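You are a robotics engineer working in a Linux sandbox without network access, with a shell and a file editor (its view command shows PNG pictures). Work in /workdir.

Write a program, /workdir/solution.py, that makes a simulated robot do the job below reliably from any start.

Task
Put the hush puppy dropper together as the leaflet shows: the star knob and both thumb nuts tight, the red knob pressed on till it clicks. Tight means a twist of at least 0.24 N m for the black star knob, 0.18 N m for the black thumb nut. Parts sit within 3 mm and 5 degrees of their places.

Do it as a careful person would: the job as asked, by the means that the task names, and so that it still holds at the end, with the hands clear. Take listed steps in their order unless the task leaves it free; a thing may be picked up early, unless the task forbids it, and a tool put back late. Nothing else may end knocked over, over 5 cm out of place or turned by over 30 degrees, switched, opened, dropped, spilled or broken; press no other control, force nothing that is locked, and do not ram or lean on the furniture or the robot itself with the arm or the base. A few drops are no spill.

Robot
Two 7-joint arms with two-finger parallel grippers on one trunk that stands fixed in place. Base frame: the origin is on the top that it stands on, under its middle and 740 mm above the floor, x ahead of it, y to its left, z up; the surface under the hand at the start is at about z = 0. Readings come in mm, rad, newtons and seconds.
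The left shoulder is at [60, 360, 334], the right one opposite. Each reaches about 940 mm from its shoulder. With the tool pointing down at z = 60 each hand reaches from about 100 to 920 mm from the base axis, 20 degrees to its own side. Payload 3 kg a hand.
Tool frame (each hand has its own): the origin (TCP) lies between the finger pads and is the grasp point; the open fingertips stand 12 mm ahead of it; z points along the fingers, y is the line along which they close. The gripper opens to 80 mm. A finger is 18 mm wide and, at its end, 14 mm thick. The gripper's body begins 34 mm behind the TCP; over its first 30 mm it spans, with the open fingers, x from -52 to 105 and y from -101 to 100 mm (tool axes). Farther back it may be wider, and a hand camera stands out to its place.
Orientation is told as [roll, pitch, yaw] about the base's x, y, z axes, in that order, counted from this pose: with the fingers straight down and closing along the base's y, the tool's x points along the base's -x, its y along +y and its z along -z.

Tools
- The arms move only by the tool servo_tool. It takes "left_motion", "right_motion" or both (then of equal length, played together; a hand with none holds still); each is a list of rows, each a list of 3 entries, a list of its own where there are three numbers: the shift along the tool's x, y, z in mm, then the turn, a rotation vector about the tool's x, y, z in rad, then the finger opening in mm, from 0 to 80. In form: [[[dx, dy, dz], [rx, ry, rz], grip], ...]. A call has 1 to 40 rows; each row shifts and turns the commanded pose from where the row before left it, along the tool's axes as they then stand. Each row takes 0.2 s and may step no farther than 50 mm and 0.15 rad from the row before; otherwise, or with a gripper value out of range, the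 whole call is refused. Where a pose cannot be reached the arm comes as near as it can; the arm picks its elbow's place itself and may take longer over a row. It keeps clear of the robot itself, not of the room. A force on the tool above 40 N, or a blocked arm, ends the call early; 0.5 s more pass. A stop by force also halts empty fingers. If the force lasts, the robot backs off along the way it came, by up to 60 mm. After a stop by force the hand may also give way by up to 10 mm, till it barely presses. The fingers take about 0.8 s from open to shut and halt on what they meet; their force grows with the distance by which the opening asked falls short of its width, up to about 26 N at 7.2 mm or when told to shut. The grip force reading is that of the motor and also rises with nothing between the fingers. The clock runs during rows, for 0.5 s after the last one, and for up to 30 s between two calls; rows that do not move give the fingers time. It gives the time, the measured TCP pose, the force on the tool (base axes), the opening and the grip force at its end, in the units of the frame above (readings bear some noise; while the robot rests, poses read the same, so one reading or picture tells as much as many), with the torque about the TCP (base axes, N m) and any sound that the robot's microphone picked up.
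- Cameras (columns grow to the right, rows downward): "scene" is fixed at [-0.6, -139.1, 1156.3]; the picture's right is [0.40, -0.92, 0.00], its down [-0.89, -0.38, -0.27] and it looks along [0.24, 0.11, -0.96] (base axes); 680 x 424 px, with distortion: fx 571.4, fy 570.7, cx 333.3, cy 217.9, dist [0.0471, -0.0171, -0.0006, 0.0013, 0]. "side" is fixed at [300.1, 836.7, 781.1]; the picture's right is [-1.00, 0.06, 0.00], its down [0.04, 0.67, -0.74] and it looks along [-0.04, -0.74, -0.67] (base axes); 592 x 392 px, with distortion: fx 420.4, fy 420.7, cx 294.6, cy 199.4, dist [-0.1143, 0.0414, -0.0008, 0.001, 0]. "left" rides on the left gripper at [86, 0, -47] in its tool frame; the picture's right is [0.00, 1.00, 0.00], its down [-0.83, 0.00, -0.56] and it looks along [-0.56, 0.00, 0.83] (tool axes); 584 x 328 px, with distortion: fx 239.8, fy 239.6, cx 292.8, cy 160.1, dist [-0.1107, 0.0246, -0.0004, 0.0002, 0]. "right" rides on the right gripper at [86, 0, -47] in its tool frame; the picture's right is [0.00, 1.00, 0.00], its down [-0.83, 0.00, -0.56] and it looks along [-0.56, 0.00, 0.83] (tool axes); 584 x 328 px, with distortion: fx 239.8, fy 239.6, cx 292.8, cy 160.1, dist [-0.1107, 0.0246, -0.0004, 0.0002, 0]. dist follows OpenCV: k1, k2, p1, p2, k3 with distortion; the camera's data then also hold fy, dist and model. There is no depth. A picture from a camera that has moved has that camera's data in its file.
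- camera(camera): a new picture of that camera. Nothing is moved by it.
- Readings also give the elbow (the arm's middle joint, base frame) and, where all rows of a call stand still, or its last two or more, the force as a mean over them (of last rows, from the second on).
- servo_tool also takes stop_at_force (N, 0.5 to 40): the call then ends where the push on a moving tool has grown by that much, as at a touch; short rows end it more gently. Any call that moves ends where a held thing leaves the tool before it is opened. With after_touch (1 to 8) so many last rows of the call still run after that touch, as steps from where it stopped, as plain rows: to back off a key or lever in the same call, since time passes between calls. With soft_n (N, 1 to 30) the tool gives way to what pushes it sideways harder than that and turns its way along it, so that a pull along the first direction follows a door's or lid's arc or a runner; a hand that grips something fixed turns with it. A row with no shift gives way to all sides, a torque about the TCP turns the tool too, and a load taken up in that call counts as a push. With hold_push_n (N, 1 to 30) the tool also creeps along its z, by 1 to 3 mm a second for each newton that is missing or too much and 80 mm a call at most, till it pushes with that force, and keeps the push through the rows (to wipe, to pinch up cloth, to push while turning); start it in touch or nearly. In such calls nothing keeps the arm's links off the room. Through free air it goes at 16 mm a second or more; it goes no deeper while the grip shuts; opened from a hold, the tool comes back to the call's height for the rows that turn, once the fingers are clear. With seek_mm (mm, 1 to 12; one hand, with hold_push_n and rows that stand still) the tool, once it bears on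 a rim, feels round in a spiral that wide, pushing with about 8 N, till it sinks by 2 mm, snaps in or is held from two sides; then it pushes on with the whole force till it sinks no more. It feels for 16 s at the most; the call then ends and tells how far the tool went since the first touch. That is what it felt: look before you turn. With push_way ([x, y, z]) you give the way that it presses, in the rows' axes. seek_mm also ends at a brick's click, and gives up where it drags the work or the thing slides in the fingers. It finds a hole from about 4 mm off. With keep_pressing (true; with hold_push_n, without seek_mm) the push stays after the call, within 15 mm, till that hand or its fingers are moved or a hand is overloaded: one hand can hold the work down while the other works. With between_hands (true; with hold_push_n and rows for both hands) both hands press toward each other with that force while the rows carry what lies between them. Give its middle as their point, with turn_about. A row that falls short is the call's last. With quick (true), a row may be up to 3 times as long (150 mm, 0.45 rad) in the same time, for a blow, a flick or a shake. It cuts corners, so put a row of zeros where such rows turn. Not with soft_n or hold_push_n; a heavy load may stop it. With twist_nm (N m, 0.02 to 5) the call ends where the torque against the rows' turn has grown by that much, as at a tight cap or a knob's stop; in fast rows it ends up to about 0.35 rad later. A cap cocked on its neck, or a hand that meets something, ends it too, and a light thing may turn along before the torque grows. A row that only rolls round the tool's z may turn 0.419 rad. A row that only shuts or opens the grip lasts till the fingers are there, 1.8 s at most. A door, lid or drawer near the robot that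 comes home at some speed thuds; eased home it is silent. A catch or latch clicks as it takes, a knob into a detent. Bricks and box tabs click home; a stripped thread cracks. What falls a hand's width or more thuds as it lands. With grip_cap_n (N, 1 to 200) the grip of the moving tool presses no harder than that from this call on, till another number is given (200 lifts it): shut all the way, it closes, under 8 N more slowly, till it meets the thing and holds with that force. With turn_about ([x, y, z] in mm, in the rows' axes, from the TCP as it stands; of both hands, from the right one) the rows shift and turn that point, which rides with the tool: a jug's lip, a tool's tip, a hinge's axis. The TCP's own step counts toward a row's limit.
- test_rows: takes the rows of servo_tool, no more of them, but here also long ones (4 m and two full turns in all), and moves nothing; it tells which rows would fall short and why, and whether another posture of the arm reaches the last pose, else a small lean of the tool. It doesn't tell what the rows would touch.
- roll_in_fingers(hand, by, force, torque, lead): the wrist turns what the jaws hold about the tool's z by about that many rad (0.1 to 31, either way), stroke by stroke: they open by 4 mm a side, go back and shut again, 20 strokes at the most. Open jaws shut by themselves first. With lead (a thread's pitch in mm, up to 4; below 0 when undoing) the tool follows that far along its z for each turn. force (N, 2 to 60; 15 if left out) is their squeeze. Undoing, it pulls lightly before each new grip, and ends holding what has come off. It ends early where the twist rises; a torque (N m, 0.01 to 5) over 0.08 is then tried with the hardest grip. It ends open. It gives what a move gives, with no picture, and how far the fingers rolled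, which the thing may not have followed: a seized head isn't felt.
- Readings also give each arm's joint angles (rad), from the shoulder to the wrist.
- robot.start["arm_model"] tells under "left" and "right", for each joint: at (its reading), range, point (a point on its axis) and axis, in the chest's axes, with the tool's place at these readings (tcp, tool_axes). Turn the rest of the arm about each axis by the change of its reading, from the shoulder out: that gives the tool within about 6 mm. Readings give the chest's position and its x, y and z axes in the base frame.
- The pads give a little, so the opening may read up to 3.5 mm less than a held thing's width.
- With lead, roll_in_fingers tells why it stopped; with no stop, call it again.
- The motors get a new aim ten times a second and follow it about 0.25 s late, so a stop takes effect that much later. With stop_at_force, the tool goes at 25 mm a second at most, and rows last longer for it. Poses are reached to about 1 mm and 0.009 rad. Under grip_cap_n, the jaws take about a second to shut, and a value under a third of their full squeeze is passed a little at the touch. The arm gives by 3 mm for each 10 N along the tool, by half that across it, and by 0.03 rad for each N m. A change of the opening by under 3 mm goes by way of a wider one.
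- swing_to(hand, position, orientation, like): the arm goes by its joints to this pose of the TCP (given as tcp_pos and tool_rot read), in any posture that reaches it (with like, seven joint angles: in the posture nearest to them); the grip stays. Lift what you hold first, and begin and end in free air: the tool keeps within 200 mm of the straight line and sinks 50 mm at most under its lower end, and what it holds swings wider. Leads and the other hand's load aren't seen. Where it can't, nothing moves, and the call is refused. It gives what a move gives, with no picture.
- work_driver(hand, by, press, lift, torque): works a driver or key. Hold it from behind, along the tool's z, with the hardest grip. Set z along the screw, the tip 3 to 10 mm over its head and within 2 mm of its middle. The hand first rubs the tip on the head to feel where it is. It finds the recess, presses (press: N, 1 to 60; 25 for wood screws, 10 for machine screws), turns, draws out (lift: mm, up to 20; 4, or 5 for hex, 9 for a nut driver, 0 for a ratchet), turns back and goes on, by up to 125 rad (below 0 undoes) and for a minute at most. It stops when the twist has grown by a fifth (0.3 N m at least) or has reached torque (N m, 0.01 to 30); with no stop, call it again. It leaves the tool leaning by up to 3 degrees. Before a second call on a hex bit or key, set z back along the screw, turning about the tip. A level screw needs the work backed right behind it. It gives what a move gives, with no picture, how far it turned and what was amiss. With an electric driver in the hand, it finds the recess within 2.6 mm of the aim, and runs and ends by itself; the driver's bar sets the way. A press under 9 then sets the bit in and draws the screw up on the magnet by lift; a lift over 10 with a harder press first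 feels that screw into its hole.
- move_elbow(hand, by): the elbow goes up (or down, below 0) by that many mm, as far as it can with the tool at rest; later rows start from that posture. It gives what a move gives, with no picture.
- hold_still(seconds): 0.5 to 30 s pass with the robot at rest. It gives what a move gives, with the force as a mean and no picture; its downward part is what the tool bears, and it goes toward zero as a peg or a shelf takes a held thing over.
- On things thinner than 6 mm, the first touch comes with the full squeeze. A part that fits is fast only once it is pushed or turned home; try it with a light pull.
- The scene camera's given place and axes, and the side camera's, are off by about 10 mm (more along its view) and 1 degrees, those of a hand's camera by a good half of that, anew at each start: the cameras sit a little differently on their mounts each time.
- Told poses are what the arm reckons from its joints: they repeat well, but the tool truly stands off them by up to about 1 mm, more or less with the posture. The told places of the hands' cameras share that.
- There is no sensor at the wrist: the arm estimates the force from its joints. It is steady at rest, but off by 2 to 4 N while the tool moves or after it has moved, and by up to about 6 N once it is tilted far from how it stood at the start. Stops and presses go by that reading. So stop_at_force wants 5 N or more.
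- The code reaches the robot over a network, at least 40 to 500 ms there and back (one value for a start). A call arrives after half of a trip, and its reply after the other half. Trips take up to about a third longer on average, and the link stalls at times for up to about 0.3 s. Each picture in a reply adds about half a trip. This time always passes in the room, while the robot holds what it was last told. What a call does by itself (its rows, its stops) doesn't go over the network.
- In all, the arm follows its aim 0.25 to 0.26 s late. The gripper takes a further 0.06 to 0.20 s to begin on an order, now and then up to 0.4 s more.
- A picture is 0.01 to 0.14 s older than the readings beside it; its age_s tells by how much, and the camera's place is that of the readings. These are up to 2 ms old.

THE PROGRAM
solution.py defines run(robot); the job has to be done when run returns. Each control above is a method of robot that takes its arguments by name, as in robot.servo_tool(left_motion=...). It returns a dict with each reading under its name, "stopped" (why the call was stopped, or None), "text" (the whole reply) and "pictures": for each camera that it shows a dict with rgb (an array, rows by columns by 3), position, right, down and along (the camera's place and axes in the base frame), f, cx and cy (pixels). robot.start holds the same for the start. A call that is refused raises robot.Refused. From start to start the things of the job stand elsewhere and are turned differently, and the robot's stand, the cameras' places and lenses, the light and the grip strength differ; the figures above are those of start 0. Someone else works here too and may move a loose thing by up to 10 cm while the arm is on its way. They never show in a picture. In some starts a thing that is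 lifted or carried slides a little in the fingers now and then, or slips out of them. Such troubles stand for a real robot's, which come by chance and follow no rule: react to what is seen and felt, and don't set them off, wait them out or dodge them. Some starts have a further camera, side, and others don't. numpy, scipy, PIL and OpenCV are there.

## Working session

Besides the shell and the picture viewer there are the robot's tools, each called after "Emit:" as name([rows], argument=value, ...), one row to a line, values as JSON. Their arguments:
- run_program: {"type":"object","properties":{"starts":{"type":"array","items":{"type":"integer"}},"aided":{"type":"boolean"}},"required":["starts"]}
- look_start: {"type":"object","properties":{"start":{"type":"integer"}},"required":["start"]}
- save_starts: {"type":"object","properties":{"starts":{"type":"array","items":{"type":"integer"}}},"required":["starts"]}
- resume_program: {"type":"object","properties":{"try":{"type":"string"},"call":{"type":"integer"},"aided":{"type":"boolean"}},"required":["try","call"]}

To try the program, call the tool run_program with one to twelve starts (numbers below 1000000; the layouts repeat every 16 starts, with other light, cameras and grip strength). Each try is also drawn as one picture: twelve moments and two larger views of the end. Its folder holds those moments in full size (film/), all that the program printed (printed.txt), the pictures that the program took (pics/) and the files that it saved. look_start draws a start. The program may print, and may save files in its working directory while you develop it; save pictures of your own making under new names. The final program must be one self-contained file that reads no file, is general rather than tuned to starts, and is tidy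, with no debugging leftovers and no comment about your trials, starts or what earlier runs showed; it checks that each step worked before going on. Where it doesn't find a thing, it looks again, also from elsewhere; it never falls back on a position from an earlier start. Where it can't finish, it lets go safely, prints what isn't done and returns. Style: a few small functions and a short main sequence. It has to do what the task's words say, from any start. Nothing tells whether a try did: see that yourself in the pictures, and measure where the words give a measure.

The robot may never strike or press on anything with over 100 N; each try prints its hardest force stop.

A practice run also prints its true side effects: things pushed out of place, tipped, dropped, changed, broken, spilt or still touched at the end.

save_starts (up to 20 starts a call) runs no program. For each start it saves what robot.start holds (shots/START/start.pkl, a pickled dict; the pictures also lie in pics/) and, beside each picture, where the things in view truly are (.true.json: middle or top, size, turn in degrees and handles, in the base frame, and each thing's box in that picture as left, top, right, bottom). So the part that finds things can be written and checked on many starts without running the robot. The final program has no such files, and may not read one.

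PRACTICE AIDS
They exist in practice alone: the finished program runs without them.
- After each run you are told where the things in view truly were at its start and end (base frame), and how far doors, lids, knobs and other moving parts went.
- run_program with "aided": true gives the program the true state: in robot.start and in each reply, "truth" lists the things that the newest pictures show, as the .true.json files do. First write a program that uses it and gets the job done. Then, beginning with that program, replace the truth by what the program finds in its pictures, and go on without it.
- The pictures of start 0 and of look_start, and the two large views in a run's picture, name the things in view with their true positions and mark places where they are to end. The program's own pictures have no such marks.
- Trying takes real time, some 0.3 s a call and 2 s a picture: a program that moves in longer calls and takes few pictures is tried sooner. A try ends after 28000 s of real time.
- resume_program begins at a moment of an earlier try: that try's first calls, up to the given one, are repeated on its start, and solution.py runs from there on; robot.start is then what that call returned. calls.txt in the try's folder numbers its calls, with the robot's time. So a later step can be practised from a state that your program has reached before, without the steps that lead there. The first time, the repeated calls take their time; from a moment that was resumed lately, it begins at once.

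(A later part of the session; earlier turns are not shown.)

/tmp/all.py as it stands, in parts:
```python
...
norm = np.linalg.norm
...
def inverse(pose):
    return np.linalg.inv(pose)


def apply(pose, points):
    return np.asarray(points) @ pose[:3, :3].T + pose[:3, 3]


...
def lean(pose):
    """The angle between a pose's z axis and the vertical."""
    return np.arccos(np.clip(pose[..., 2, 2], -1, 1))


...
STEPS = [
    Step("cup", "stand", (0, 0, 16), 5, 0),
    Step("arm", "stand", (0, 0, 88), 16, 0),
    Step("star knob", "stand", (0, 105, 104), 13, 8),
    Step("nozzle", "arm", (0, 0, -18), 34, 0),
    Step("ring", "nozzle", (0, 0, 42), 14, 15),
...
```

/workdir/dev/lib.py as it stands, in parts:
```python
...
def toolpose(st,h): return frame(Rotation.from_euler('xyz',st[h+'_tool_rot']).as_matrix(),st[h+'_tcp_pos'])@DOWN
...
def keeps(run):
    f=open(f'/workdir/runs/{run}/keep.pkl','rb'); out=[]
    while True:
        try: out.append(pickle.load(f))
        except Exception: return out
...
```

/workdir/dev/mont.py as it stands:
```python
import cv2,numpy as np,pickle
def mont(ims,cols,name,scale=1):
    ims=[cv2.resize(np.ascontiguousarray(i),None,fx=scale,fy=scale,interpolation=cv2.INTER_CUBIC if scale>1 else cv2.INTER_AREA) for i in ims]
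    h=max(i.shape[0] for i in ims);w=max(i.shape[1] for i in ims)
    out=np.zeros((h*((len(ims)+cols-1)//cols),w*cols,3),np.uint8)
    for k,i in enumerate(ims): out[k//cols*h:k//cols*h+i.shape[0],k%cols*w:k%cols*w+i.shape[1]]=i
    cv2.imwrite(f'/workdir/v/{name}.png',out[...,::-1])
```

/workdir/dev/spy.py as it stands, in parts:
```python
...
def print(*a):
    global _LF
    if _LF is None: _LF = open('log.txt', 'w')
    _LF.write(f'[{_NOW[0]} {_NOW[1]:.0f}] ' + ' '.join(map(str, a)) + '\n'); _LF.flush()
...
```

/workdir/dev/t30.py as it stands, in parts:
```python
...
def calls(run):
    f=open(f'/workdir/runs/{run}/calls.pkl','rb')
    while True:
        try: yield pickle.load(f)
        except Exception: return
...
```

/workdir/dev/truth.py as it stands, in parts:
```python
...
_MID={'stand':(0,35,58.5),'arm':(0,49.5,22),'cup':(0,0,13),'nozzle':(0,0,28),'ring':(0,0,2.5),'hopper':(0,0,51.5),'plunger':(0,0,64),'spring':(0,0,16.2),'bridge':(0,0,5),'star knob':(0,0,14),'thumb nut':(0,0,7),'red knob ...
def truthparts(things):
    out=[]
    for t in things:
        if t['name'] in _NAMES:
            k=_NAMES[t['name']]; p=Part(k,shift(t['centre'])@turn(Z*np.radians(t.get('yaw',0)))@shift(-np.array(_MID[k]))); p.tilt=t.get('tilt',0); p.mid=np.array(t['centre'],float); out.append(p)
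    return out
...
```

```bash
cd /workdir && dev/L 021_start23 7 8 190 | head -60; echo; dev/L 021_start23 11 99 190 | grep -v ' P ' | head -60
```

```text
[628 927] ===== 7 spring
[628 927] choose spring right total 1.5 direct fitter right 1.3 tilt 0 world 0 [0. 0. 32.]
[630 943] cruise right 0 0.0 [[344.0, 189.0, 288.0], [375.0, -13.0, 220.0], [361.0, -81.0, 187.0]] [-0.1 0. 0.1 -0. 0. 0. 1.9]
[645 962] seen spring 0.70 [-0.15 0.1 0.4] at [360.7 -80.8 8.] lean 0.0 | err [-0.3 0.2 0.2] tilt 0
[650 970] gripped 18.2 29.0 [0.9 -0.9 2.7]
[653 973] load loose [-2.71 -0.08 2.57] [0.08 2.55 -0.] 0.64 -> 0.73 at [361.8 -79.9 55.4] lean 2.6 | err [1.4 1.5 -2.4] tilt 0
[655 975] cruise right 0 0.0 [[361.0, -81.0, 104.0], [375.0, 130.0, 293.0], [349.0, 187.0, 307.0]] [0.2 -0. -0.2 -0. 0. 0. -1.9]
[669 993] load loose [-2.99 0.21 1.66] [-0.05 -1.18 0.] 0.51 -> 0.61 at [342.3 188.8 271.8] lean 1.2 | err [-6.3 1.7 -4.] tilt 3
[669 993] adjust stand 8 [0.06 0.16 0.04] 0.70 at [346. 188.1 -1.7] lean 0.0 | err [-0.5 0.1 -2.2] tilt 0
[669 993] adjust plunger 1 [-0.01 0.04 -0.01] 0.66 at [346.2 188.7 104.6] lean 0.1 | err [0. 0.6 0.6] tilt 0
[672 1000] felt [0.57 0.44 50.63] [0. 0.1 0.3]
[673 1018] felt [0.77 -2.06 49.73] [1.6 1.4 7.9]
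[685 1030] load loose [-0.49 -0.16 2.35] [-0.01 1.73 -0.] 0.39 -> 0.50 at [346.3 185.7 264.6] lean 1.8 | err [-5.2 1.8 -7.2] tilt 5
[685 1030] adjust stand 8 [-0.12 -0.02 -0.06] 0.69 at [345.8 188.1 -1.8] lean 0.0 | err [-0.6 0.1 -2.3] tilt 0
[685 1030] adjust plunger 1 [0.22 0.11 -0.] 0.68 at [346.1 188.9 104.5] lean 0.1 | err [0.2 -0.3 0.5] tilt 0
[688 1037] felt [0.04 0.55 47.27] [0.5 -1.1 1.9]
[689 1054] felt [1.74 1.85 46.87] [-1.1 -1.3 9.3]
[701 1066] load loose [0.92 -0.02 -0.06] [0.03 1.08 -0.] 0.46 -> 0.52 at [348.4 191.5 266.8] lean 0.9 | err [-3.8 1.5 -7.] tilt 9
[701 1066] adjust stand 8 [0.07 -0.06 0.16] 0.69 at [345.9 188.1 -1.6] lean 0.0 | err [-0.6 0. -2.1] tilt 0
[701 1066] adjust plunger 1 [0.02 0.28 0.] 0.66 at [346.3 189.1 104.7] lean 0.1 | err [0.3 -0.1 0.7] tilt 0
[704 1073] felt [-0.26 0.27 46.62] [0.6 -0.5 1.8]
[705 1090] felt [2.24 0.17 46.52] [-1.3 -1.1 9.2]
[706 1092] Setback with the spring: the spring does not go in
[706 1092] put down 3.144849430544883 [170. 80. 0.] 0.0
[708 1097] cruise right 0 0.1 [[355.0, 186.0, 307.0], [216.0, 116.0, 228.0], [177.0, 80.0, 226.0]] [0.4 -0. -0.4 -0. 0. 0. -0.2]
[714 1108] load loose [-4.73 -0.02 2.08] [-0. -5.29 -0.] 0.51 -> 0.53 at [163.8 80.1 47.9] lean 5.4 | err [-9.6 0.1 -9.] tilt 9
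[718 1116] choose spring right total 1.6 direct fitter right 1.3 tilt 0 world 0 [0. 0. 32.]
[731 1136] seen spring 0.66 [7.77 -0.08 2.82] at [177.5 79.7 -0.5] lean 0.0 | err [-0.5 -0.3 -0.3] tilt 0
[731 1136] choose spring right total 1.6 direct fitter right 1.3 tilt 0 world 0 [0. 0. 32.]
[744 1155] seen spring 0.67 [0.07 -0.04 0.07] at [177.6 79.7 -0.4] lean 0.0 | err [-0.4 -0.3 -0.2] tilt 0
[749 1163] gripped 17.8 29.6 [0.3 0.2 1.4]
[752 1166] load loose [-2.62 -0.1 1.74] [0.07 2.84 -0.01] 0.50 -> 0.80 at [175.6 79.5 47.4] lean 2.8 | err [-2.2 -0.5 -2.4] tilt 0
[754 1168] cruise right 0 0.0 [[178.0, 80.0, 220.0], [304.0, 170.0, 301.0], [350.0, 187.0, 307.0]] [0.3 -0. -0.3 -0. 0.1 0. 0.1]
[768 1184] load loose [-1.93 -0.02 0.84] [0.04 3.1 -0.01] 0.50 -> 0.43 at [344.9 188.1 270.7] lean 3.1 | err [-4.9 1.4 -3.1] tilt 3
[768 1184] adjust stand 8 [-0.29 0.1 -0.13] 0.69 at [345.6 188.2 -1.7] lean 0.0 | err [-0.9 0.2 -2.2] tilt 0
[768 1184] adjust plunger 1 [-0.18 -0.04 -0.01] 0.67 at [345.8 189.1 104.6] lean 0.1 | err [-0.2 0. 0.6] tilt 0
[771 1191] felt [0.26 0.61 51.77] [0.1 -0.5 2.6]
[772 1208] felt [0.26 -1.19 51.27] [0.2 0.2 6.9]
[784 1218] load loose [-0.55 -0.01 0.15] [-0.04 0.52 0.] 0.53 -> 0.55 at [346. 186.4 268.8] lean 0.4 | err [-5.1 1.5 -3.] tilt 7
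[784 1218] adjust stand 8 [0.34 -0. -0.08] 0.71 at [346. 188.2 -1.8] lean 0.0 | err [-0.6 0. -2.3] tilt 0
[784 1218] adjust plunger 1 [0.15 0.04 -0.] 0.68 at [346.3 189.2 104.5] lean 0.2 | err [0.3 0. 0.5] tilt 0
[787 1225] felt [-0.17 0.24 51.32] [-0.1 -0.5 2.8]
[788 1242] felt [1.83 1.74 51.32] [0.6 -0.6 11.]
[800 1253] load loose [-0.67 0. 0.19] [-0.02 1.16 0.] 0.56 -> 0.57 at [347.7 191.4 267.] lean 1.2 | err [-4.6 2.5 -2.8] tilt 8
[800 1253] adjust stand 8 [-0.06 0.1 0.06] 0.71 at [345.9 188.3 -1.8] lean 0.0 | err [-0.6 0.2 -2.3] tilt 0
[800 1253] adjust plunger 1 [-0.1 0.13 -0.] 0.68 at [346.1 189.4 104.5] lean 0.1 | err [0.1 0.3 0.5] tilt 0
[803 1260] felt [0.23 0.47 51.52] [0.9 -0.4 3.1]
[804 1277] felt [2.33 0.57 51.32] [-1.2 -2. 8.1]
[805 1280] Setback with the spring: the spring does not go in
[805 1280] put down 3.153159155984759 [170. 80. 0.] 0.0
[807 1284] cruise right 0 0.1 [[355.0, 188.0, 302.0], [217.0, 116.0, 232.0], [177.0, 80.0, 231.0]] [0.3 -0. -0.3 -0. 0. 0. -0.2]
[813 1295] load loose [0.55 0.02 -0.] [-0.05 -5.19 -0.] 0.67 -> 0.77 at [168.4 79.8 50.4] lean 5.4 | err [-4.1 -0.1 -2.5] tilt 8
[817 1303] choose spring right total 1.6 direct fitter right 1.3 tilt 0 world 0 [0. 0. 32.]
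[830 1324] seen spring 0.69 [3.17 -0.06 2.5] at [173.5 79.9 -0.4] lean 0.0 | err [-0.5 -0.1 -0.2] tilt 0
[835 1332] gripped 17.8 28.8 [0.7 0. 1.8]
[838 1335] load loose [-1.96 -0.16 1.33] [0.02 -2.39 -0.] 0.46 -> 0.71 at [171.2 79.9 48.2] lean 2.4 | err [-1.1 -0.2 -1.6] tilt 0
[840 1337] cruise right 0 0.0 [[173.0, 79.0, 197.0], [300.0, 172.0, 300.0], [347.0, 189.0, 306.0]] [0.2 -0. -0.2 0. 0. -0. 0.1]
[854 1353] load loose [1.01 0.09 -0.7] [0.01 -4.04 0.01] 0.58 -> 0.65 at [347.2 188.5 273.1] lean 4.1 | err [-0.7 0.1 -1.8] tilt 2
[854 1353] adjust stand 8 [0.15 -0.19 0.07] 0.67 at [346. 188.1 -1.7] lean 0.0 | err [-0.4 0.1 -2.2] tilt 0
[854 1353] adjust plunger 1 [0.12 0.13 -0.01] 0.63 at [346.5 189.2 104.6] lean 0.2 | err [0.3 0.3 0.6] tilt 0

[1198 1886] ===== 11 red knob
[1198 1886] choose red knob left total 1.6 direct fitter right 0.0 tilt 15 world 15 [0. 0. 22.]
[1200 1892] cruise right 1 0.1 [[319.0, 124.0, 305.0], [425.0, -163.0, 305.0], [340.0, -385.0, 390.0]] [-0.1 -0. 0.1 -0. 0.1 0. 2.8]
[1205 1904] cruise left 1 0.1 [[290.0, 659.0, 390.0], [537.0, 246.0, 202.0], [194.0, -196.0, 187.0]] [0.9 -0. -0.9 -0. 0. 0. -1.3]
[1220 1926] seen red knob 0.64 [0.4 0.16 -0.38] at [180.1 -210.6 -0.1] lean 0.0 | err [0.1 0.4 -0.5] tilt 0
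[1225 1934] gripped 31.0 29.2 [-1. 0.4 -0.3]
[1228 1937] load loose [1.46 -0.02 -0.82] [-0. 1.2 0.] 0.49 -> 0.67 at [181.6 -208.9 50.9] lean 1.2 | err [1.3 0.8 0.5] tilt 0
[1230 1938] cruise left 0 0.1 [[180.0, -210.0, 90.0], [355.0, 78.0, 276.0], [343.0, 189.0, 294.0]] [0.7 0.1 -0.7 0. -0.2 -0.1 -1.3]
[1244 1956] load loose [3.06 -0.03 -2.41] [0.01 2.23 -0.] 0.36 -> 0.62 at [348.6 188. 273.7] lean 2.3 | err [4.9 0.2 2.3] tilt 1
[1244 1956] adjust stand 12 [0.3 0.57 0.57] 0.61 at [345.2 188.1 -1.1] lean 0.0 | err [-1. 0.6 -1.6] tilt 0
[1244 1956] adjust plunger 1 [1.15 -0.01 -0.07] 0.55 at [346.5 189.2 105.1] lean 0.2 | err [0.7 0.1 1.1] tilt 0
[1247 1961] felt [0.39 -0.1 13.03] [-2. 0.1 -0.3]
[1248 1978] felt [3.29 0.7 12.63] [-2.1 1.6 7.7]
[1260 1988] load loose [0.99 0. -0.85] [0.01 -1.83 -0.] 0.59 -> 0.63 at [349.5 189.1 271.3] lean 2.0 | err [6.2 0. 1.9] tilt 3
[1260 1988] adjust stand 12 [-0. 0.59 -0.27] 0.63 at [345.5 188.6 -1.4] lean 0.0 | err [-0.8 1.2 -1.9] tilt 0
[1260 1988] adjust plunger 1 [-0.21 -0.18 -0.1] 0.56 at [346.7 189.5 104.7] lean 0.1 | err [0.6 0.5 0.7] tilt 0
[1263 1994] felt [0.72 -0.92 13.12] [-0.5 0.7 -1.]
[1264 2011] felt [3.32 -0.72 12.92] [-1.8 1.9 8.1]
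[1276 2021] load loose [1.03 -0.04 -0.88] [0.01 -2.09 -0.] 0.59 -> 0.63 at [349.6 189.3 270.7] lean 1.9 | err [6.2 0.1 2.3] tilt 3
[1276 2021] adjust stand 12 [0.54 -0.2 0.02] 0.63 at [345.6 188.5 -1.3] lean 0.0 | err [-0.7 1. -1.8] tilt 0
[1276 2021] adjust plunger 1 [-0.34 0.08 -0.09] 0.55 at [346.5 189.6 104.7] lean 0.1 | err [0.4 0.5 0.7] tilt 0
[1279 2026] felt [0.55 -0.5 13.3] [-1.5 1.7 -1.8]
[1280 2043] felt [3.65 0.5 13.] [-2.9 1. 9.6]
[1281 2045] Setback with the red knob: the red knob does not go in
[1281 2045] put down 3.0355169340934545 [265. -35. 8.] 0.0
[1283 2048] cruise left 0 0.0 [[344.0, 191.0, 289.0], [296.0, 17.0, 257.0], [260.0, -35.0, 216.0]] [0.1 0. -0.1 0. -0. -0. 0.5]
[1289 2059] load loose [-1.84 0.04 1.11] [-0. -2.53 0.] 0.34 -> 0.62 at [262.3 -34.2 57.8] lean 2.2 | err [3. -0.3 1.4] tilt 2
[1293 2067] choose red knob right total 0.6 direct fitter right 0.0 tilt 0 world 0 [0. 0. 22.]
[1295 2073] cruise left 0 0.1 [[283.0, -35.0, 217.0], [429.0, 522.0, 217.0], [290.0, 660.0, 390.0]] [-0.8 0. 0.8 -0. 0.3 0. 2.1]
[1300 2086] cruise right 0 0.2 [[340.0, -385.0, 390.0], [336.0, -111.0, 203.0], [265.0, -35.0, 203.0]] [0.5 0. -0.5 0. -0.3 -0. -1.9]
[1315 2107] seen red knob 0.78 [-3.01 -0.76 -0.55] at [261.9 -36.4 8.8] lean 0.0 | err [-0.1 -0.4 0.4] tilt 0
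[1320 2115] gripped 30.8 28.6 [0.9 -0.3 0.7]
[1323 2118] load loose [-0.61 -0.05 0.69] [-0.01 4.42 0.] 0.40 -> 0.55 at [262.4 -36.6 57.5] lean 4.4 | err [-0.1 -0.5 0.1] tilt 0
[1325 2120] cruise right 0 0.0 [[262.0, -37.0, 135.0], [335.0, 141.0, 290.0], [347.0, 189.0, 296.0]] [0.1 -0. -0.1 -0. 0. 0. 0.9]
[1339 2138] load loose [-1.4 -0.03 0.82] [-0.01 3.96 0.01] 0.60 -> 0.63 at [346.3 188.8 272.4] lean 4.1 | err [-1.6 0.8 -1.1] tilt 4
[1339 2138] adjust stand 12 [0.16 -0.26 0.24] 0.72 at [345.8 188.3 -1.1] lean 0.0 | err [-0.5 0.7 -1.6] tilt 0
[1339 2138] adjust plunger 1 [0.02 -0.31 -0.01] 0.61 at [346.7 189. 104.9] lean 0.2 | err [0.6 -0.1 0.9] tilt 0
[1342 2144] felt [-0.06 -0.22 -0.78] [-0.4 0.8 4.9]
[1342 2144] felt [-0.06 -0.22 -0.78] [-0.4 0.8 4.9]
[1355 2155] adjust stand 12 [-0.24 -0.02 -0.12] 0.72 at [345.7 188.2 -1.2] lean 0.0 | err [-0.6 0.7 -1.7] tilt 0
[1355 2155] adjust plunger 1 [-0.14 -0.22 -0.] 0.56 at [347.1 189.1 104.8] lean 1.0 | err [0.1 -0.5 0.8] tilt 0
[1355 2155] seated red knob [0.74 1. 1.21] 0.74 at [346.1 188.9 222.] lean 0.0 | err [0.1 -0.1 0.6] tilt 0
[1360 2165] NOTE heard snap
[1370 2182] STOP servo_tool stopped in row 2 (right hand): the force on the tool passed its limit at 40 N (the readings are from after the stop); the commanded pose is now the me
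[1382 2193] adjust stand 13 [0.16 0.39 -0.11] 0.69 at [345.8 188.6 -1.3] lean 0.0 | err [-0.5 0.9 -1.8] tilt 0
[1382 2193] adjust plunger 1 [0.01 0.21 0.] 0.54 at [347.4 189.9 104.7] lean 1.3 | err [-0.7 -1. 0.7] tilt 0
[1382 2193] seated red knob [0.87 0.68 0.68] 0.72 at [346.2 188.9 221.3] lean 0.0 | err [-0.8 -1.1 0.9] tilt 0
[1408 2229] adjust stand 13 [-0.04 0.04 -0.03] 0.69 at [345.8 188.6 -1.4] lean 0.0 | err [-0.7 0.7 -1.9] tilt 0
[1408 2229] adjust plunger 1 [0.01 -0.09 -0.] 0.58 at [347.5 189.8 104.7] lean 1.4 | err [-0.8 -1. 0.6] tilt 0
[1408 2229] seated red knob [1.39 0.46 0.78] 0.71 at [346.5 188.8 221.4] lean 0.0 | err [-0.5 -1.2 1.] tilt 0
[1423 2255] STOP servo_tool stopped in row 2 (right hand): the force on the tool passed its limit at 40 N (the readings are from after the stop); the commanded pose is now the me
[1435 2266] adjust stand 13 [-0.1 0.32 -0.] 0.71 at [345.7 188.9 -1.4] lean 0.0 | err [-0.8 1. -1.9] tilt 0
[1435 2266] adjust plunger 1 [-0.07 0.36 0.] 0.58 at [347.7 190.5 104.7] lean 1.9 | err [-1.2 -0.3 0.6] tilt 0
[1435 2266] seated red knob [1.48 1.47 -0.63] 0.69 at [345.8 190.4 220.] lean 0.0 | err [-1.2 0.4 -0.4] tilt 0
[1449 2291] STOP servo_tool stopped in row 2 (right hand): the force on the tool passed its limit at 40 N (the readings are from after the stop); the commanded pose is now the me
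[1461 2302] adjust stand 13 [-0.05 -0.19 0.19] 0.69 at [345.6 188.7 -1.2] lean 0.0 | err [-0.8 0.8 -1.7] tilt 0
[1461 2302] adjust plunger 1 [0.23 0. -0.] 0.55 at [347.6 190.4 104.8] lean 1.6 | err [-0.9 -0.6 0.8] tilt 0
[1461 2302] seated red knob [0.97 1.41 -0.43] 0.71 at [345.9 190.1 220.4] lean 0.0 | err [-1.1 0.1 -0.] tilt 0
[1475 2327] STOP servo_tool stopped in row 2 (right hand): the force on the tool passed its limit at 40 N (the readings are from after the stop); the commanded pose is now the me
[1487 2337] adjust stand 13 [0.08 0.04 0.01] 0.69 at [345.7 188.8 -1.2] lean 0.0 | err [-0.7 0.9 -1.7] tilt 0
```

```bash
cd /workdir && for r in runs/02[01]_*; do awk -v r=$r '/=====/{k=$5" "$6} /load loose/{ if (k ~ /spring/) print r, $0}' $r/log.txt; done | sed 's/  */ /g; s/\[ /[/g; s/ \]/]/g; s/runs.//' | cut -c1-200
```

```text
020_start13 [884 1367] load loose [-1.71 0.02 1.09] [-0.01 -0.83 0.] 0.54 -> 0.62 at [230.5 -174.4 58.] lean 0.8 | err [-1.4 -1.2 -0.8] tilt 0
020_start13 [900 1385] load loose [-0.62 -0.13 0.97] [0. -5.98 -0.01] 0.48 -> 0.58 at [331.9 170.6 272.3] lean 6.0 | err [-2.5 1.1 -1.6] tilt 1
020_start13 [916 1418] load loose [-5.64 0.25 2.2] [0.01 -6.74 0.01] 0.28 -> 0.41 at [325.5 171.8 271.8] lean 6.9 | err [-4.7 1.2 -4.1] tilt 8
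020_start15 [792 1218] load loose [-0.76 0.12 -0.02] [-0.03 1.89 0.01] 0.49 -> 0.71 at [247.6 -286.1 56.8] lean 1.9 | err [-0.6 -0.6 0.] tilt 0
020_start15 [808 1238] load loose [-0.69 0.07 0.29] [-0.07 1.16 0.02] 0.69 -> 0.77 at [347.5 -17.4 272.5] lean 1.6 | err [-0.9 -0.6 -0.3] tilt 1
020_start2 [709 1094] load loose [-0.72 -0.22 0.46] [0.03 2.91 -0.01] 0.60 -> 0.71 at [450.3 -52.6 57.1] lean 2.9 | err [0.1 -0.6 -0.7] tilt 0
020_start2 [725 1115] load loose [0.2 0.13 -0.47] [-0.01 -0.23 0.] 0.67 -> 0.73 at [320.3 197.8 273.2] lean 0.4 | err [0.3 -0.3 0.4] tilt 0
020_start5 [771 1116] load loose [0.2 -0.02 -0.33] [-0. 0.27 -0.] 0.62 -> 0.65 at [466.2 137.8 50.2] lean 0.3 | err [0.1 -0.3 0.4] tilt 0
020_start5 [787 1133] load loose [0.18 0.02 -0.1] [-0.02 0.59 0.01] 0.66 -> 0.69 at [358.4 79.4 271.3] lean 0.8 | err [0.2 -0.4 0.5] tilt 0
020_start9 [967 1427] load loose [0.26 0. -0.69] [-0. 4.71 -0.] 0.67 -> 0.72 at [192. -205.1 49.5] lean 4.7 | err [1.1 -0.2 0.7] tilt 0
020_start9 [983 1446] load loose [1.04 -0.11 -0.59] [0.02 -4.79 -0.01] 0.63 -> 0.79 at [353.3 208.6 274.] lean 4.4 | err [1.5 0.5 1.1] tilt 4
021_start16 [696 1072] load loose [0.07 -0.13 -0.57] [0.03 0.27 -0.02] 0.45 -> 0.71 at [293.8 -76.9 58.2] lean 0.3 | err [-0.3 0.2 0.4] tilt 1
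021_start16 [712 1090] load loose [0.69 -0.12 -0.57] [0.03 0.15 -0.02] 0.59 -> 0.64 at [268.3 34.8 272.9] lean 0.4 | err [0.3 0.7 0.1] tilt 1
021_start17 [807 1402] load loose [-4.09 0.04 1.69] [0.02 -3.94 0.] 0.59 -> 0.64 at [416. -239.8 47.7] lean 3.9 | err [1.5 -3.8 -2.2] tilt 0
021_start17 [823 1427] load loose [3.25 -0.06 -1.56] [-0.01 2.26 0.] 0.68 -> 0.85 at [349.3 208.6 273.8] lean 2.2 | err [-0.4 -0.3 0.] tilt 4
021_start22 [1138 2012] load loose [-0.45 -0.07 0.26] [0.03 1.31 -0.01] 0.70 -> 0.73 at [114.8 85.1 49.9] lean 1.1 | err [0.5 -0.1 0.1] tilt 0
021_start22 [1154 2034] load loose [-1.56 -0.01 2.24] [-0. 8.19 -0.01] 0.45 -> 0.62 at [350.3 206.6 270.8] lean 8.0 | err [-0.5 0.7 -0.1] tilt 7
021_start23 [653 973] load loose [-2.71 -0.08 2.57] [0.08 2.55 -0.] 0.64 -> 0.73 at [361.8 -79.9 55.4] lean 2.6 | err [1.4 1.5 -2.4] tilt 0
021_start23 [669 993] load loose [-2.99 0.21 1.66] [-0.05 -1.18 0.] 0.51 -> 0.61 at [342.3 188.8 271.8] lean 1.2 | err [-6.3 1.7 -4.] tilt 3
021_start23 [685 1030] load loose [-0.49 -0.16 2.35] [-0.01 1.73 -0.] 0.39 -> 0.50 at [346.3 185.7 264.6] lean 1.8 | err [-5.2 1.8 -7.2] tilt 5
021_start23 [701 1066] load loose [0.92 -0.02 -0.06] [0.03 1.08 -0.] 0.46 -> 0.52 at [348.4 191.5 266.8] lean 0.9 | err [-3.8 1.5 -7.] tilt 9
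021_start23 [714 1108] load loose [-4.73 -0.02 2.08] [-0. -5.29 -0.] 0.51 -> 0.53 at [163.8 80.1 47.9] lean 5.4 | err [-9.6 0.1 -9.] tilt 9
021_start23 [752 1166] load loose [-2.62 -0.1 1.74] [0.07 2.84 -0.01] 0.50 -> 0.80 at [175.6 79.5 47.4] lean 2.8 | err [-2.2 -0.5 -2.4] tilt 0
021_start23 [768 1184] load loose [-1.93 -0.02 0.84] [0.04 3.1 -0.01] 0.50 -> 0.43 at [344.9 188.1 270.7] lean 3.1 | err [-4.9 1.4 -3.1] tilt 3
021_start23 [784 1218] load loose [-0.55 -0.01 0.15] [-0.04 0.52 0.] 0.53 -> 0.55 at [346. 186.4 268.8] lean 0.4 | err [-5.1 1.5 -3.] tilt 7
021_start23 [800 1253] load loose [-0.67 0. 0.19] [-0.02 1.16 0.] 0.56 -> 0.57 at [347.7 191.4 267.] lean 1.2 | err [-4.6 2.5 -2.8] tilt 8
021_start23 [813 1295] load loose [0.55 0.02 -0.] [-0.05 -5.19 -0.] 0.67 -> 0.77 at [168.4 79.8 50.4] lean 5.4 | err [-4.1 -0.1 -2.5] tilt 8
021_start23 [838 1335] load loose [-1.96 -0.16 1.33] [0.02 -2.39 -0.] 0.46 -> 0.71 at [171.2 79.9 48.2] lean 2.4 | err [-1.1 -0.2 -1.6] tilt 0
021_start23 [854 1353] load loose [1.01 0.09 -0.7] [0.01 -4.04 0.01] 0.58 -> 0.65 at [347.2 188.5 273.1] lean 4.1 | err [-0.7 0.1 -1.8] tilt 2
021_start25 [746 1150] load loose [-0.17 0.03 -0.95] [-0.01 0.6 0.] 0.38 -> 0.76 at [190. -206.8 50.2] lean 0.8 | err [-0.1 -0. 0.4] tilt 0
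021_start25 [762 1168] load loose [0.42 0.04 -0.04] [-0.04 4.6 0.02] 0.68 -> 0.80 at [353.1 208.1 270.4] lean 4.6 | err [-0.2 -0.8 -0.5] tilt 0
021_start27 [628 843] load loose [1.07 0.1 -0.97] [-0.04 -1.39 0.01] 0.63 -> 0.77 at [96.8 25.7 50.8] lean 1.4 | err [1.2 -0.2 1.] tilt 0
021_start27 [644 858] load loose [0.95 -0.07 -0.75] [0.01 -1.26 -0.01] 0.69 -> 0.76 at [339.8 146.4 272.6] lean 1.4 | err [1.1 -0.6 0.8] tilt 0
021_start28 [647 1005] load loose [-1.75 0.13 1.37] [-0.07 2.69 0.01] 0.46 -> 0.57 at [450.2 16.1 48.1] lean 2.7 | err [1.9 -1.1 -1.7] tilt 1
021_start28 [663 1028] load loose [-1.32 0.23 0.94] [-0.14 0.16 0.01] 0.71 -> 0.81 at [215.8 1. 271.8] lean 0.3 | err [-2.1 2.1 -2.] tilt 3
021_start30 [689 1124] load loose [-2.79 -0.2 1.95] [-0. 2.54 -0.] 0.55 -> 0.83 at [168.5 81.9 47.2] lean 2.5 | err [-2.2 -0. -3.6] tilt 0
021_start30 [705 1144] load loose [-1.18 -0.13 0.87] [-0.07 0.13 0.] 0.77 -> 0.81 at [341.8 210.2 271.] lean 0.3 | err [-3.3 -0.9 -3.8] tilt 2
```

```bash
cd /workdir && cat dev/slips.py; cat dev/plan.py | head -30; python3 - <<'E'
import pickle
f=open('/workdir/runs/021_start23/calls.pkl','rb')
C=[]
while True:
    try: C.append(pickle.load(f))
    except: break
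for n,k,r in C[648:656]:
    print(n, list(r.get('pictures',{})), len(r.get('truth',[])), [t for t in r.get('truth',[]) if 'spring' in t['name']])
E
```

```text
# true in-hand slides per carry (aided runs)
exec(open('/workdir/dev/lib.py').read())
for run in sys.argv[1:]:
    C=[c for c in calls(run) if isinstance(c[2],dict)]; held=None; out=[]; n_car=0
    for i,(n,k,r) in enumerate(C):
        if 'left_tcp_pos' not in r: continue
        h=next((s for s in('left','right') if s+'_motion' in k),None)
        if n=='servo_tool' and 'grip_cap_n' in k:
            held=None
            if k[h+'_motion'][0][2]==0: held=dict(h=h,t=r['time_s'],rel=None,d=0,p=np.array(r[h+'_tcp_pos']),name=None); n_car+=1
        if held and ('stop_at_force' in k or 'hold_push_n' in k): held=None
        if held:
            T=toolpose(r,held['h']); held['d']+=norm(T[:3,3]-held['p']); held['p']=T[:3,3]
            P=[t for t in r.get('truth',[]) if t['name'] in _NAMES and held['name'] in(None,t['name'])]
            if P:
                t=min(P,key=lambda t:norm(t['centre']-T[:3,3])); held['name']=t['name']; rel=apply(inverse(T),t['centre'])
                if held['rel'] is not None and norm(rel-held['rel'])>2.2: out.append(f"   {i} {t['name']} +{r['time_s']-held['t']:.1f}s {held['d']:.0f}mm z={T[2,3]:.0f} d={(rel-held['rel']).round(1)} tilt {t['tilt']} {n}"); held['rel']=rel
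                if held['rel'] is None: held['rel']=rel
    print(run,n_car,'carries, grip',max(r.get('right_grasp_force',0) for _,_,r in C)); [print(o) for o in out[:8]]
# offline planning test on a run's survey
exec(open('/workdir/dev/lib.py').read())
class R: pass
import builtins
def shop(run):
    global print
    r=R(); r.start=calls(run)[0][2]; w=Workshop(r); fn=f'/workdir/runs/{run}/room.pkl'
    if not os.path.exists(fn):
        print=lambda *a:None
        V=loadviews(run,n=8)[:15]; w.find_missing(V)
        for p in truthparts(shottruth(int(run.split('start')[1]))):
            if p.kind=='hopper' and not any(q.kind=='hopper' and norm(q.centre-p.centre)<40 for q in w.room.loose):
                builtins.print('hopper missed'); w.room.loose=[q for q in w.room.loose if q.kind!='hopper']+[Part('hopper',p.pose@turn(-X*np.radians(p.tilt),51.5*Z))]
        w.add_pegs(); w.room.chart(V); print=builtins.print
        pickle.dump({k:[(p.kind,p.pose) for p in v] if isinstance(v,list) else v for k,v in vars(w.room).items()},open(fn,'wb'))
    for k,v in pickle.load(open(fn,'rb')).items(): setattr(w.room,k,[Part(*p) for p in v] if isinstance(v,list) else v)
    return w
if __name__=='__main__' and 'NOMAIN' not in globals():
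  for run in sys.argv[1:]:
    w=shop(run); T=time.time()
    print=lambda *a: float(a[3].split()[1])>5 and builtins.print(run[9:],*a[1:],part.centre.round(),round(np.degrees(lean(part.pose))))
    for step in STEPS:
        part=next((p for p in w.room.loose if p.kind==step.kind),None)
        if part:
            try: w.planner.choose(part,w.seat(step,step.release),[])
            except Setback as e: pass
            w.room.loose.remove(part)
        else: builtins.print(run,'no',step.kind)
        w.room.seated.append(Part(step.kind,w.seat(step)))
servo_tool [] 16 [{'name': 'valve spring', 'centre': [361.0, -81.0, 24.0], 'size': [20.0, 20.0, 32.0], 'yaw': -164.0, 'tilt': 0, 'foot_top_z': [8.0, 41.0]}]
servo_tool [] 16 [{'name': 'valve spring', 'centre': [361.0, -81.0, 24.0], 'size': [20.0, 20.0, 32.0], 'yaw': -164.0, 'tilt': 0, 'foot_top_z': [8.0, 41.0]}]
servo_tool [] 16 [{'name': 'valve spring', 'centre': [361.0, -81.0, 24.0], 'size': [20.0, 20.0, 32.0], 'yaw': -163.0, 'tilt': 0, 'foot_top_z': [8.0, 41.0]}]
servo_tool [] 16 [{'name': 'valve spring', 'centre': [361.0, -81.0, 75.0], 'size': [20.0, 20.0, 32.0], 'yaw': -163.0, 'tilt': 0, 'foot_top_z': [58.0, 91.0]}]
hold_still [] 16 [{'name': 'valve spring', 'centre': [361.0, -81.0, 74.0], 'size': [20.0, 20.0, 32.0], 'yaw': -163.0, 'tilt': 0, 'foot_top_z': [58.0, 91.0]}]
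camera ['right'] 16 [{'name': 'valve spring', 'centre': [361.0, -81.0, 74.0], 'size': [20.0, 20.0, 32.0], 'yaw': -163.0, 'tilt': 0, 'foot_top_z': [58.0, 91.0]}]
servo_tool [] 16 [{'name': 'valve spring', 'centre': [361.0, -81.0, 88.0], 'size': [20.0, 20.0, 32.0], 'yaw': -163.0, 'tilt': 0, 'foot_top_z': [72.0, 105.0]}]
test_rows [] 16 [{'name': 'valve spring', 'centre': [361.0, -81.0, 88.0], 'size': [20.0, 20.0, 32.0], 'yaw': -163.0, 'tilt': 0, 'foot_top_z': [72.0, 104.0]}]
```

```bash
cd /workdir && export OMP_NUM_THREADS=1 OPENBLAS_NUM_THREADS=1 && python3 dev/slips.py $(ls runs | grep -e '^02[01]') 2>&1 | sed 's/  */ /g; s/\[ /[/g; s/ \]/]/g; s/servo_tool//' | cut -c1-110 | head -150
```

```text
020_start1 48 carries, grip 36.6
 204 hopper arm +19.9s 498mm z=158 d=[-0.2 0.1 2.8] tilt 2 
020_start11 39 carries, grip 25.5
020_start13 46 carries, grip 33.5
020_start14 58 carries, grip 25.8
020_start15 82 carries, grip 20.8
 192 hopper arm +15.5s 338mm z=161 d=[1. 2.2 0.1] tilt 2 
 249 black star knob +13.9s 302mm z=187 d=[-1. 2. -0.1] tilt 0 swing_to
 283 black star knob +3.1s 1mm z=132 d=[1.1 -1.9 0.5] tilt 0 
 1041 black thumb nut +4.2s 19mm z=207 d=[12.6 -0.8 -12.4] tilt 8 
020_start2 61 carries, grip 23.9
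 321 black star knob +2.7s 1mm z=128 d=[1.8 1.4 0.2] tilt 0 
 333 black star knob +2.7s 2mm z=125 d=[1.6 1.6 0.4] tilt 0 
 341 black star knob +2.7s 1mm z=124 d=[1.6 1.7 -0.9] tilt 0 
020_start4 30 carries, grip 41.7
020_start5 65 carries, grip 21.7
 228 hopper arm +12.5s 194mm z=163 d=[1. 0.3 2.] tilt 2 swing_to
020_start8 4 carries, grip 21.5
 300 black star knob +1.6s 45mm z=181 d=[-3.5 -4. 45.5] tilt 0 
020_start9 76 carries, grip 45.8
 538 red sealing ring +1.7s 20mm z=44 d=[21.1 12.9 12.2] tilt 18 
 1248 black thumb nut +2.7s 1mm z=224 d=[2.7 -0.1 0.5] tilt 0 
021_start16 57 carries, grip 22.8
 903 black thumb nut +1.5s 1mm z=224 d=[3.7 -0.1 0.1] tilt 1 
 908 black thumb nut +5.7s 1mm z=225 d=[3.7 -0.2 -0.1] tilt 0 
 913 black thumb nut +1.2s 1mm z=225 d=[2.9 -0.2 -0.1] tilt 1 
 918 black thumb nut +2.5s 1mm z=224 d=[2.2 -0.2 0.6] tilt 1 
 1127 red lift knob +1.5s 33mm z=281 d=[0.3 -0.4 -33.4] tilt 0 
 1153 red lift knob +1.4s 32mm z=281 d=[-0.1 -0.8 -32.1] tilt 0 
 1180 red lift knob +1.5s 33mm z=282 d=[-0.4 0.1 -32.5] tilt 0 
 1207 red lift knob +1.5s 32mm z=282 d=[-0.7 1.3 -32.2] tilt 0 
021_start17 60 carries, grip 42.8
 452 red sealing ring +1.5s 10mm z=42 d=[3.4 0.4 9.7] tilt 0 
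 1240 red lift knob +1.7s 32mm z=282 d=[0.7 -0.7 -32.3] tilt 0 
 1266 red lift knob +1.6s 30mm z=281 d=[-0.7 1.4 -30.3] tilt 0 
 1292 red lift knob +1.7s 32mm z=281 d=[0.2 -0.3 -32.4] tilt 0 
 1318 red lift knob +1.7s 32mm z=281 d=[0.5 -0.7 -31.9] tilt 0 
 1344 red lift knob +1.7s 33mm z=280 d=[-0.8 -1.7 -32.5] tilt 0 
 1370 red lift knob +1.6s 30mm z=282 d=[-0.2 -1.6 -30.4] tilt 0 
 1396 red lift knob +1.7s 31mm z=280 d=[-0.1 -0.6 -31.2] tilt 0 
021_start19 34 carries, grip 31.6
 191 hopper arm +2.2s 50mm z=73 d=[-18.9 0. 46.2] tilt 0 
021_start20 21 carries, grip 23.9
021_start22 32 carries, grip 31.7
 394 white nozzle +6.3s 93mm z=140 d=[12.8 10.8 100.4] tilt 74 
 794 red sealing ring +2.4s 42mm z=43 d=[-25.2 11.4 11.8] tilt 19 
021_start23 58 carries, grip 29.7
 1359 red lift knob +1.5s 33mm z=283 d=[-0.9 -0.5 -32.8] tilt 0 
 1385 red lift knob +1.5s 32mm z=283 d=[-0.3 -1. -31.8] tilt 0 
 1412 red lift knob +1.5s 34mm z=282 d=[0.9 0.8 -33.5] tilt 0 
 1438 red lift knob +1.5s 32mm z=284 d=[0.3 0.8 -31.6] tilt 0 
 1464 red lift knob +1.5s 32mm z=283 d=[-0. 1. -31.5] tilt 0 
 1490 red lift knob +1.6s 32mm z=283 d=[0.9 -0.8 -32.] tilt 0 
 1516 red lift knob +1.5s 32mm z=283 d=[0.2 -2.1 -32.] tilt 0 
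 1542 red lift knob +1.5s 32mm z=283 d=[1.3 1.7 -32.3] tilt 0 
021_start25 32 carries, grip 28.9
021_start27 21 carries, grip 35.8
 575 valve plunger +14.7s 354mm z=334 d=[-0.5 -2.2 -0.1] tilt 2 
021_start28 55 carries, grip 44.7
 709 teal bridge +13.8s 396mm z=286 d=[0.1 0.1 2.5] tilt 3 
 857 black thumb nut +1.5s 0mm z=225 d=[2.3 0.7 0.1] tilt 0 
 1037 red lift knob +8.2s 309mm z=188 d=[-132.5 -109.7 89.1] tilt 75 
 1212 red lift knob +1.6s 34mm z=281 d=[-1. -0.4 -33.8] tilt 0 
 1238 red lift knob +1.6s 32mm z=281 d=[1.9 -1.2 -31.9] tilt 0 
 1264 red lift knob +1.6s 31mm z=282 d=[1.2 0.9 -31.4] tilt 0 
 1290 red lift knob +1.6s 32mm z=282 d=[0.7 -0.1 -31.9] tilt 0 
 1316 red lift knob +1.6s 31mm z=282 d=[1.1 0.3 -31.] tilt 0 
021_start30 62 carries, grip 32.8
 803 black thumb nut +9.0s 310mm z=279 d=[-28.4 23.6 266.9] tilt 0 
 1269 red lift knob +1.6s 33mm z=284 d=[-1.4 -1.6 -32.5] tilt 0 
 1295 red lift knob +1.6s 30mm z=283 d=[0.6 0.5 -30.2] tilt 0 
 1321 red lift knob +1.6s 33mm z=282 d=[-0.2 0.6 -32.6] tilt 0 
 1347 red lift knob +1.6s 31mm z=283 d=[-0.5 1.1 -30.8] tilt 0 
 1373 red lift knob +1.5s 31mm z=283 d=[-0.4 1.1 -30.9] tilt 0 
 1400 red lift knob +1.6s 34mm z=282 d=[0. -0.4 -33.7] tilt 0 
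 1426 red lift knob +1.5s 31mm z=283 d=[0.3 0.4 -31.] tilt 0 
```

```bash
cd /workdir && export OMP_NUM_THREADS=1 OPENBLAS_NUM_THREADS=1 && cat > dev/loadset.py <<'E'
# dataset of in-hand views: carries = [dict(run, kind, prior(load pose in tool), views=[(picture, tool, opening, mount, true mid, tilt, touched)])]
exec(open('/workdir/dev/lib.py').read())
out=[]
for run in sys.argv[1:]:
    C=calls(run); K=keeps(run); M={k[2]:k[3] for k in K if k[1]=='mount'}
    fs=[f for f in sorted(glob.glob(f'/workdir/runs/{run}/pics/*.png'),key=lambda f:int(f.split('/')[-1].split('_')[0])) if '/000_' not in f]
    cams=[i for i,c in enumerate(C) if c[0]=='camera']; F=dict(zip(cams,fs[-len(cams):]))
    grips=[i for i,(n,k,r) in enumerate(C) if n=='servo_tool' and 'grip_cap_n' in k]
    cur=None
    for k in K:
        if k[1]!='load': continue
        N=k[0]; c=max(i for i in cams if i<=N); g=max(i for i in grips if i<=N); h=C[c][1]['camera']; st=C[c-1][2]; T=toolpose(st,h)
        if cur is None or cur['g']!=g:
            cur=dict(run=run,g=g,kind=k[2],side=h,prior=inverse(T)@k[4],views=[],grip_tool=toolpose(C[g][2],h)); out.append(cur)
            P=[p for p in truthparts(C[g][2].get('truth',[])) if p.kind==k[2]]
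            if P:
                p=min(P,key=lambda p:norm(p.mid-cur['grip_tool'][:3,3])); cur['true0']=apply(inverse(cur['grip_tool']),p.mid); cur['tilt0']=p.tilt
        P=[p for p in truthparts(C[c][2].get('truth',[])) if p.kind==k[2]]
        if not P: continue
        p=min(P,key=lambda p:norm(p.mid-T[:3,3]))
        touched=any('stop_at_force' in kk or 'hold_push_n' in kk for _,kk,_ in C[g:c])
        cur['views'].append(dict(pic=dict(C[c][2]['pictures'][h]),file=F[c],tool=T,opening=st[h+'_gripper_width'],mount=M[h],mid=apply(inverse(T),p.mid),tilt=p.tilt,touched=touched,call=c,old=inverse(T)@k[3]))
pickle.dump(out,open('/workdir/dev/loadset.pkl','wb')); print(len(out),sum(len(c['views']) for c in out))
E
python3 dev/loadset.py $(ls runs | grep -e '^02[01]'); cat > dev/t40.py <<'E'
exec(open('/workdir/dev/lib.py').read())
D=pickle.load(open('/workdir/dev/loadset.pkl','rb'))
for kind in dict.fromkeys(s.kind for s in STEPS):
    R=[]
    for c in D:
        V=[v for v in c['views'] if not v['touched']]
        if c['kind']==kind and len(V)>1 and 'true0' in c:
            v=V[-1]; R.append([*(v['mid']-c['true0']), v['tilt']-np.degrees(lean(v['tool']@c['prior'])), *(apply(c['prior'],_MID[kind])-v['mid']), *(apply(v['old'],_MID[kind])-v['mid'])])
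    R=np.array(R); print(kind,len(R)); print('   slide  mean',R[:,:4].mean(0),'sd',R[:,:4].std(0),'max',abs(R[:,:4]).max(0)); print('   figure mean',R[:,4:7].mean(0),'sd',R[:,4:7].std(0),'max',abs(R[:,4:7]).max(0)); print('   meas   mean',R[:,7:].mean(0),'sd',R[:,7:].std(0),'max',abs(R[:,7:]).max(0))
E
python3 dev/t40.py
```

```text
182 371
cup 21
   slide  mean [ 0.33 -0.16  0.09  0.46] sd [0.57 0.61 0.44 0.88] max [1.59 1.68 0.94 2.5 ]
   figure mean [-0.15  0.08 -0.34] sd [0.78 0.42 0.42] max [1.74 0.73 1.14]
   meas   mean [ 0.29  0.07 -0.43] sd [0.95 0.43 0.7 ] max [2.09 0.76 1.86]
arm 20
   slide  mean [-0.03  0.28  0.23  0.04] sd [0.72 0.6  0.76 0.61] max [1.4  1.8  2.67 2.  ]
   figure mean [ 0.02 -0.01 -0.18] sd [0.7  0.48 0.84] max [1.78 0.91 2.52]
   meas   mean [ 0.05 -0.   -0.21] sd [0.56 0.5  0.49] max [1.44 1.   1.25]
star knob 20
   slide  mean [-0.02  0.13 -0.05 -0.01] sd [0.68 0.88 0.3  0.42] max [1.64 2.78 0.47 0.87]
   figure mean [ 0.39  0.04 -0.53] sd [0.76 0.66 0.71] max [2.16 1.27 1.6 ]
   meas   mean [ 0.74  0.03 -0.46] sd [1.11 0.47 0.72] max [3.25 1.14 2.63]
nozzle 16
   slide  mean [ 0.11  0.13 -0.01 -0.24] sd [0.35 0.51 0.28 0.47] max [0.88 1.21 0.66 1.61]
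   figure mean [ 0.16 -0.13 -0.53] sd [0.46 0.43 0.82] max [1.36 1.05 2.44]
   meas   mean [ 0.07 -0.12 -0.35] sd [0.46 0.31 0.59] max [0.96 0.63 1.97]
ring 14
   slide  mean [0.01 0.15 0.07 0.14] sd [0.32 0.34 0.37 0.6 ] max [0.5  0.85 0.64 2.08]
   figure mean [0.23 0.23 0.49] sd [0.6  0.33 0.43] max [1.45 0.71 1.23]
   meas   mean [-0.25  0.21  0.18] sd [0.53 0.3  0.44] max [0.97 0.69 1.05]
hopper 14
   slide  mean [-0.01  0.19  0.6   0.08] sd [0.7  0.42 0.45 0.47] max [1.1  0.97 1.6  0.71]
   figure mean [-0.2  -0.42  0.16] sd [1.1  0.47 0.81] max [2.22 1.25 2.33]
   meas   mean [-0.31 -0.47 -0.04] sd [0.85 0.46 0.51] max [1.7  1.26 1.3 ]
plunger 14
   slide  mean [-0.04 -0.41 -0.1   0.12] sd [0.61 0.63 0.29 0.32] max [1.09 1.92 0.58 0.53]
   figure mean [-0.26  0.18 -0.06] sd [0.5  0.36 0.57] max [1.14 0.88 1.16]
   meas   mean [ 0.54  0.15 -1.3 ] sd [0.63 0.35 0.75] max [1.76 0.92 2.72]
spring 15
   slide  mean [-0.02 -0.01 -0.13  0.45] sd [0.52 0.49 0.46 1.68] max [1.   1.29 1.08 6.6 ]
   figure mean [0.07 0.13 0.13] sd [0.41 0.39 0.72] max [0.92 0.71 1.8 ]
   meas   mean [-1.3   0.11  0.99] sd [1.9  0.42 1.59] max [6.35 0.76 4.34]
bridge 13
   slide  mean [-0.09  0.08  0.12 -0.01] sd [0.45 0.55 0.82 0.81] max [0.91 1.12 2.82 2.76]
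   figure mean [-0.29 -0.13  0.12] sd [0.53 0.29 0.93] max [1.08 0.52 2.67]
   meas   mean [-0.52 -0.16  0.3 ] sd [0.49 0.3  0.46] max [1.26 0.59 1.05]
thumb nut 25
   slide  mean [-0.06  0.14  0.07  0.3 ] sd [0.52 0.55 0.48 0.91] max [1.09 1.22 1.03 3.73]
   figure mean [-0.21 -0.1   0.43] sd [0.64 0.4  0.69] max [1.65 0.68 1.65]
   meas   mean [-0.92 -0.11  0.39] sd [0.62 0.4  0.52] max [2.15 0.68 1.36]
red knob 7
   slide  mean [ 0.07 -0.33  0.42  0.54] sd [0.62 0.44 0.21 1.05] max [1.08 1.04 0.64 2.94]
   figure mean [-0.    0.14 -0.12] sd [0.45 0.52 0.3 ] max [0.6  0.83 0.51]
   meas   mean [ 0.83  0.1  -0.58] sd [1.86 0.49 1.45] max [4.   0.76 3.53]
```

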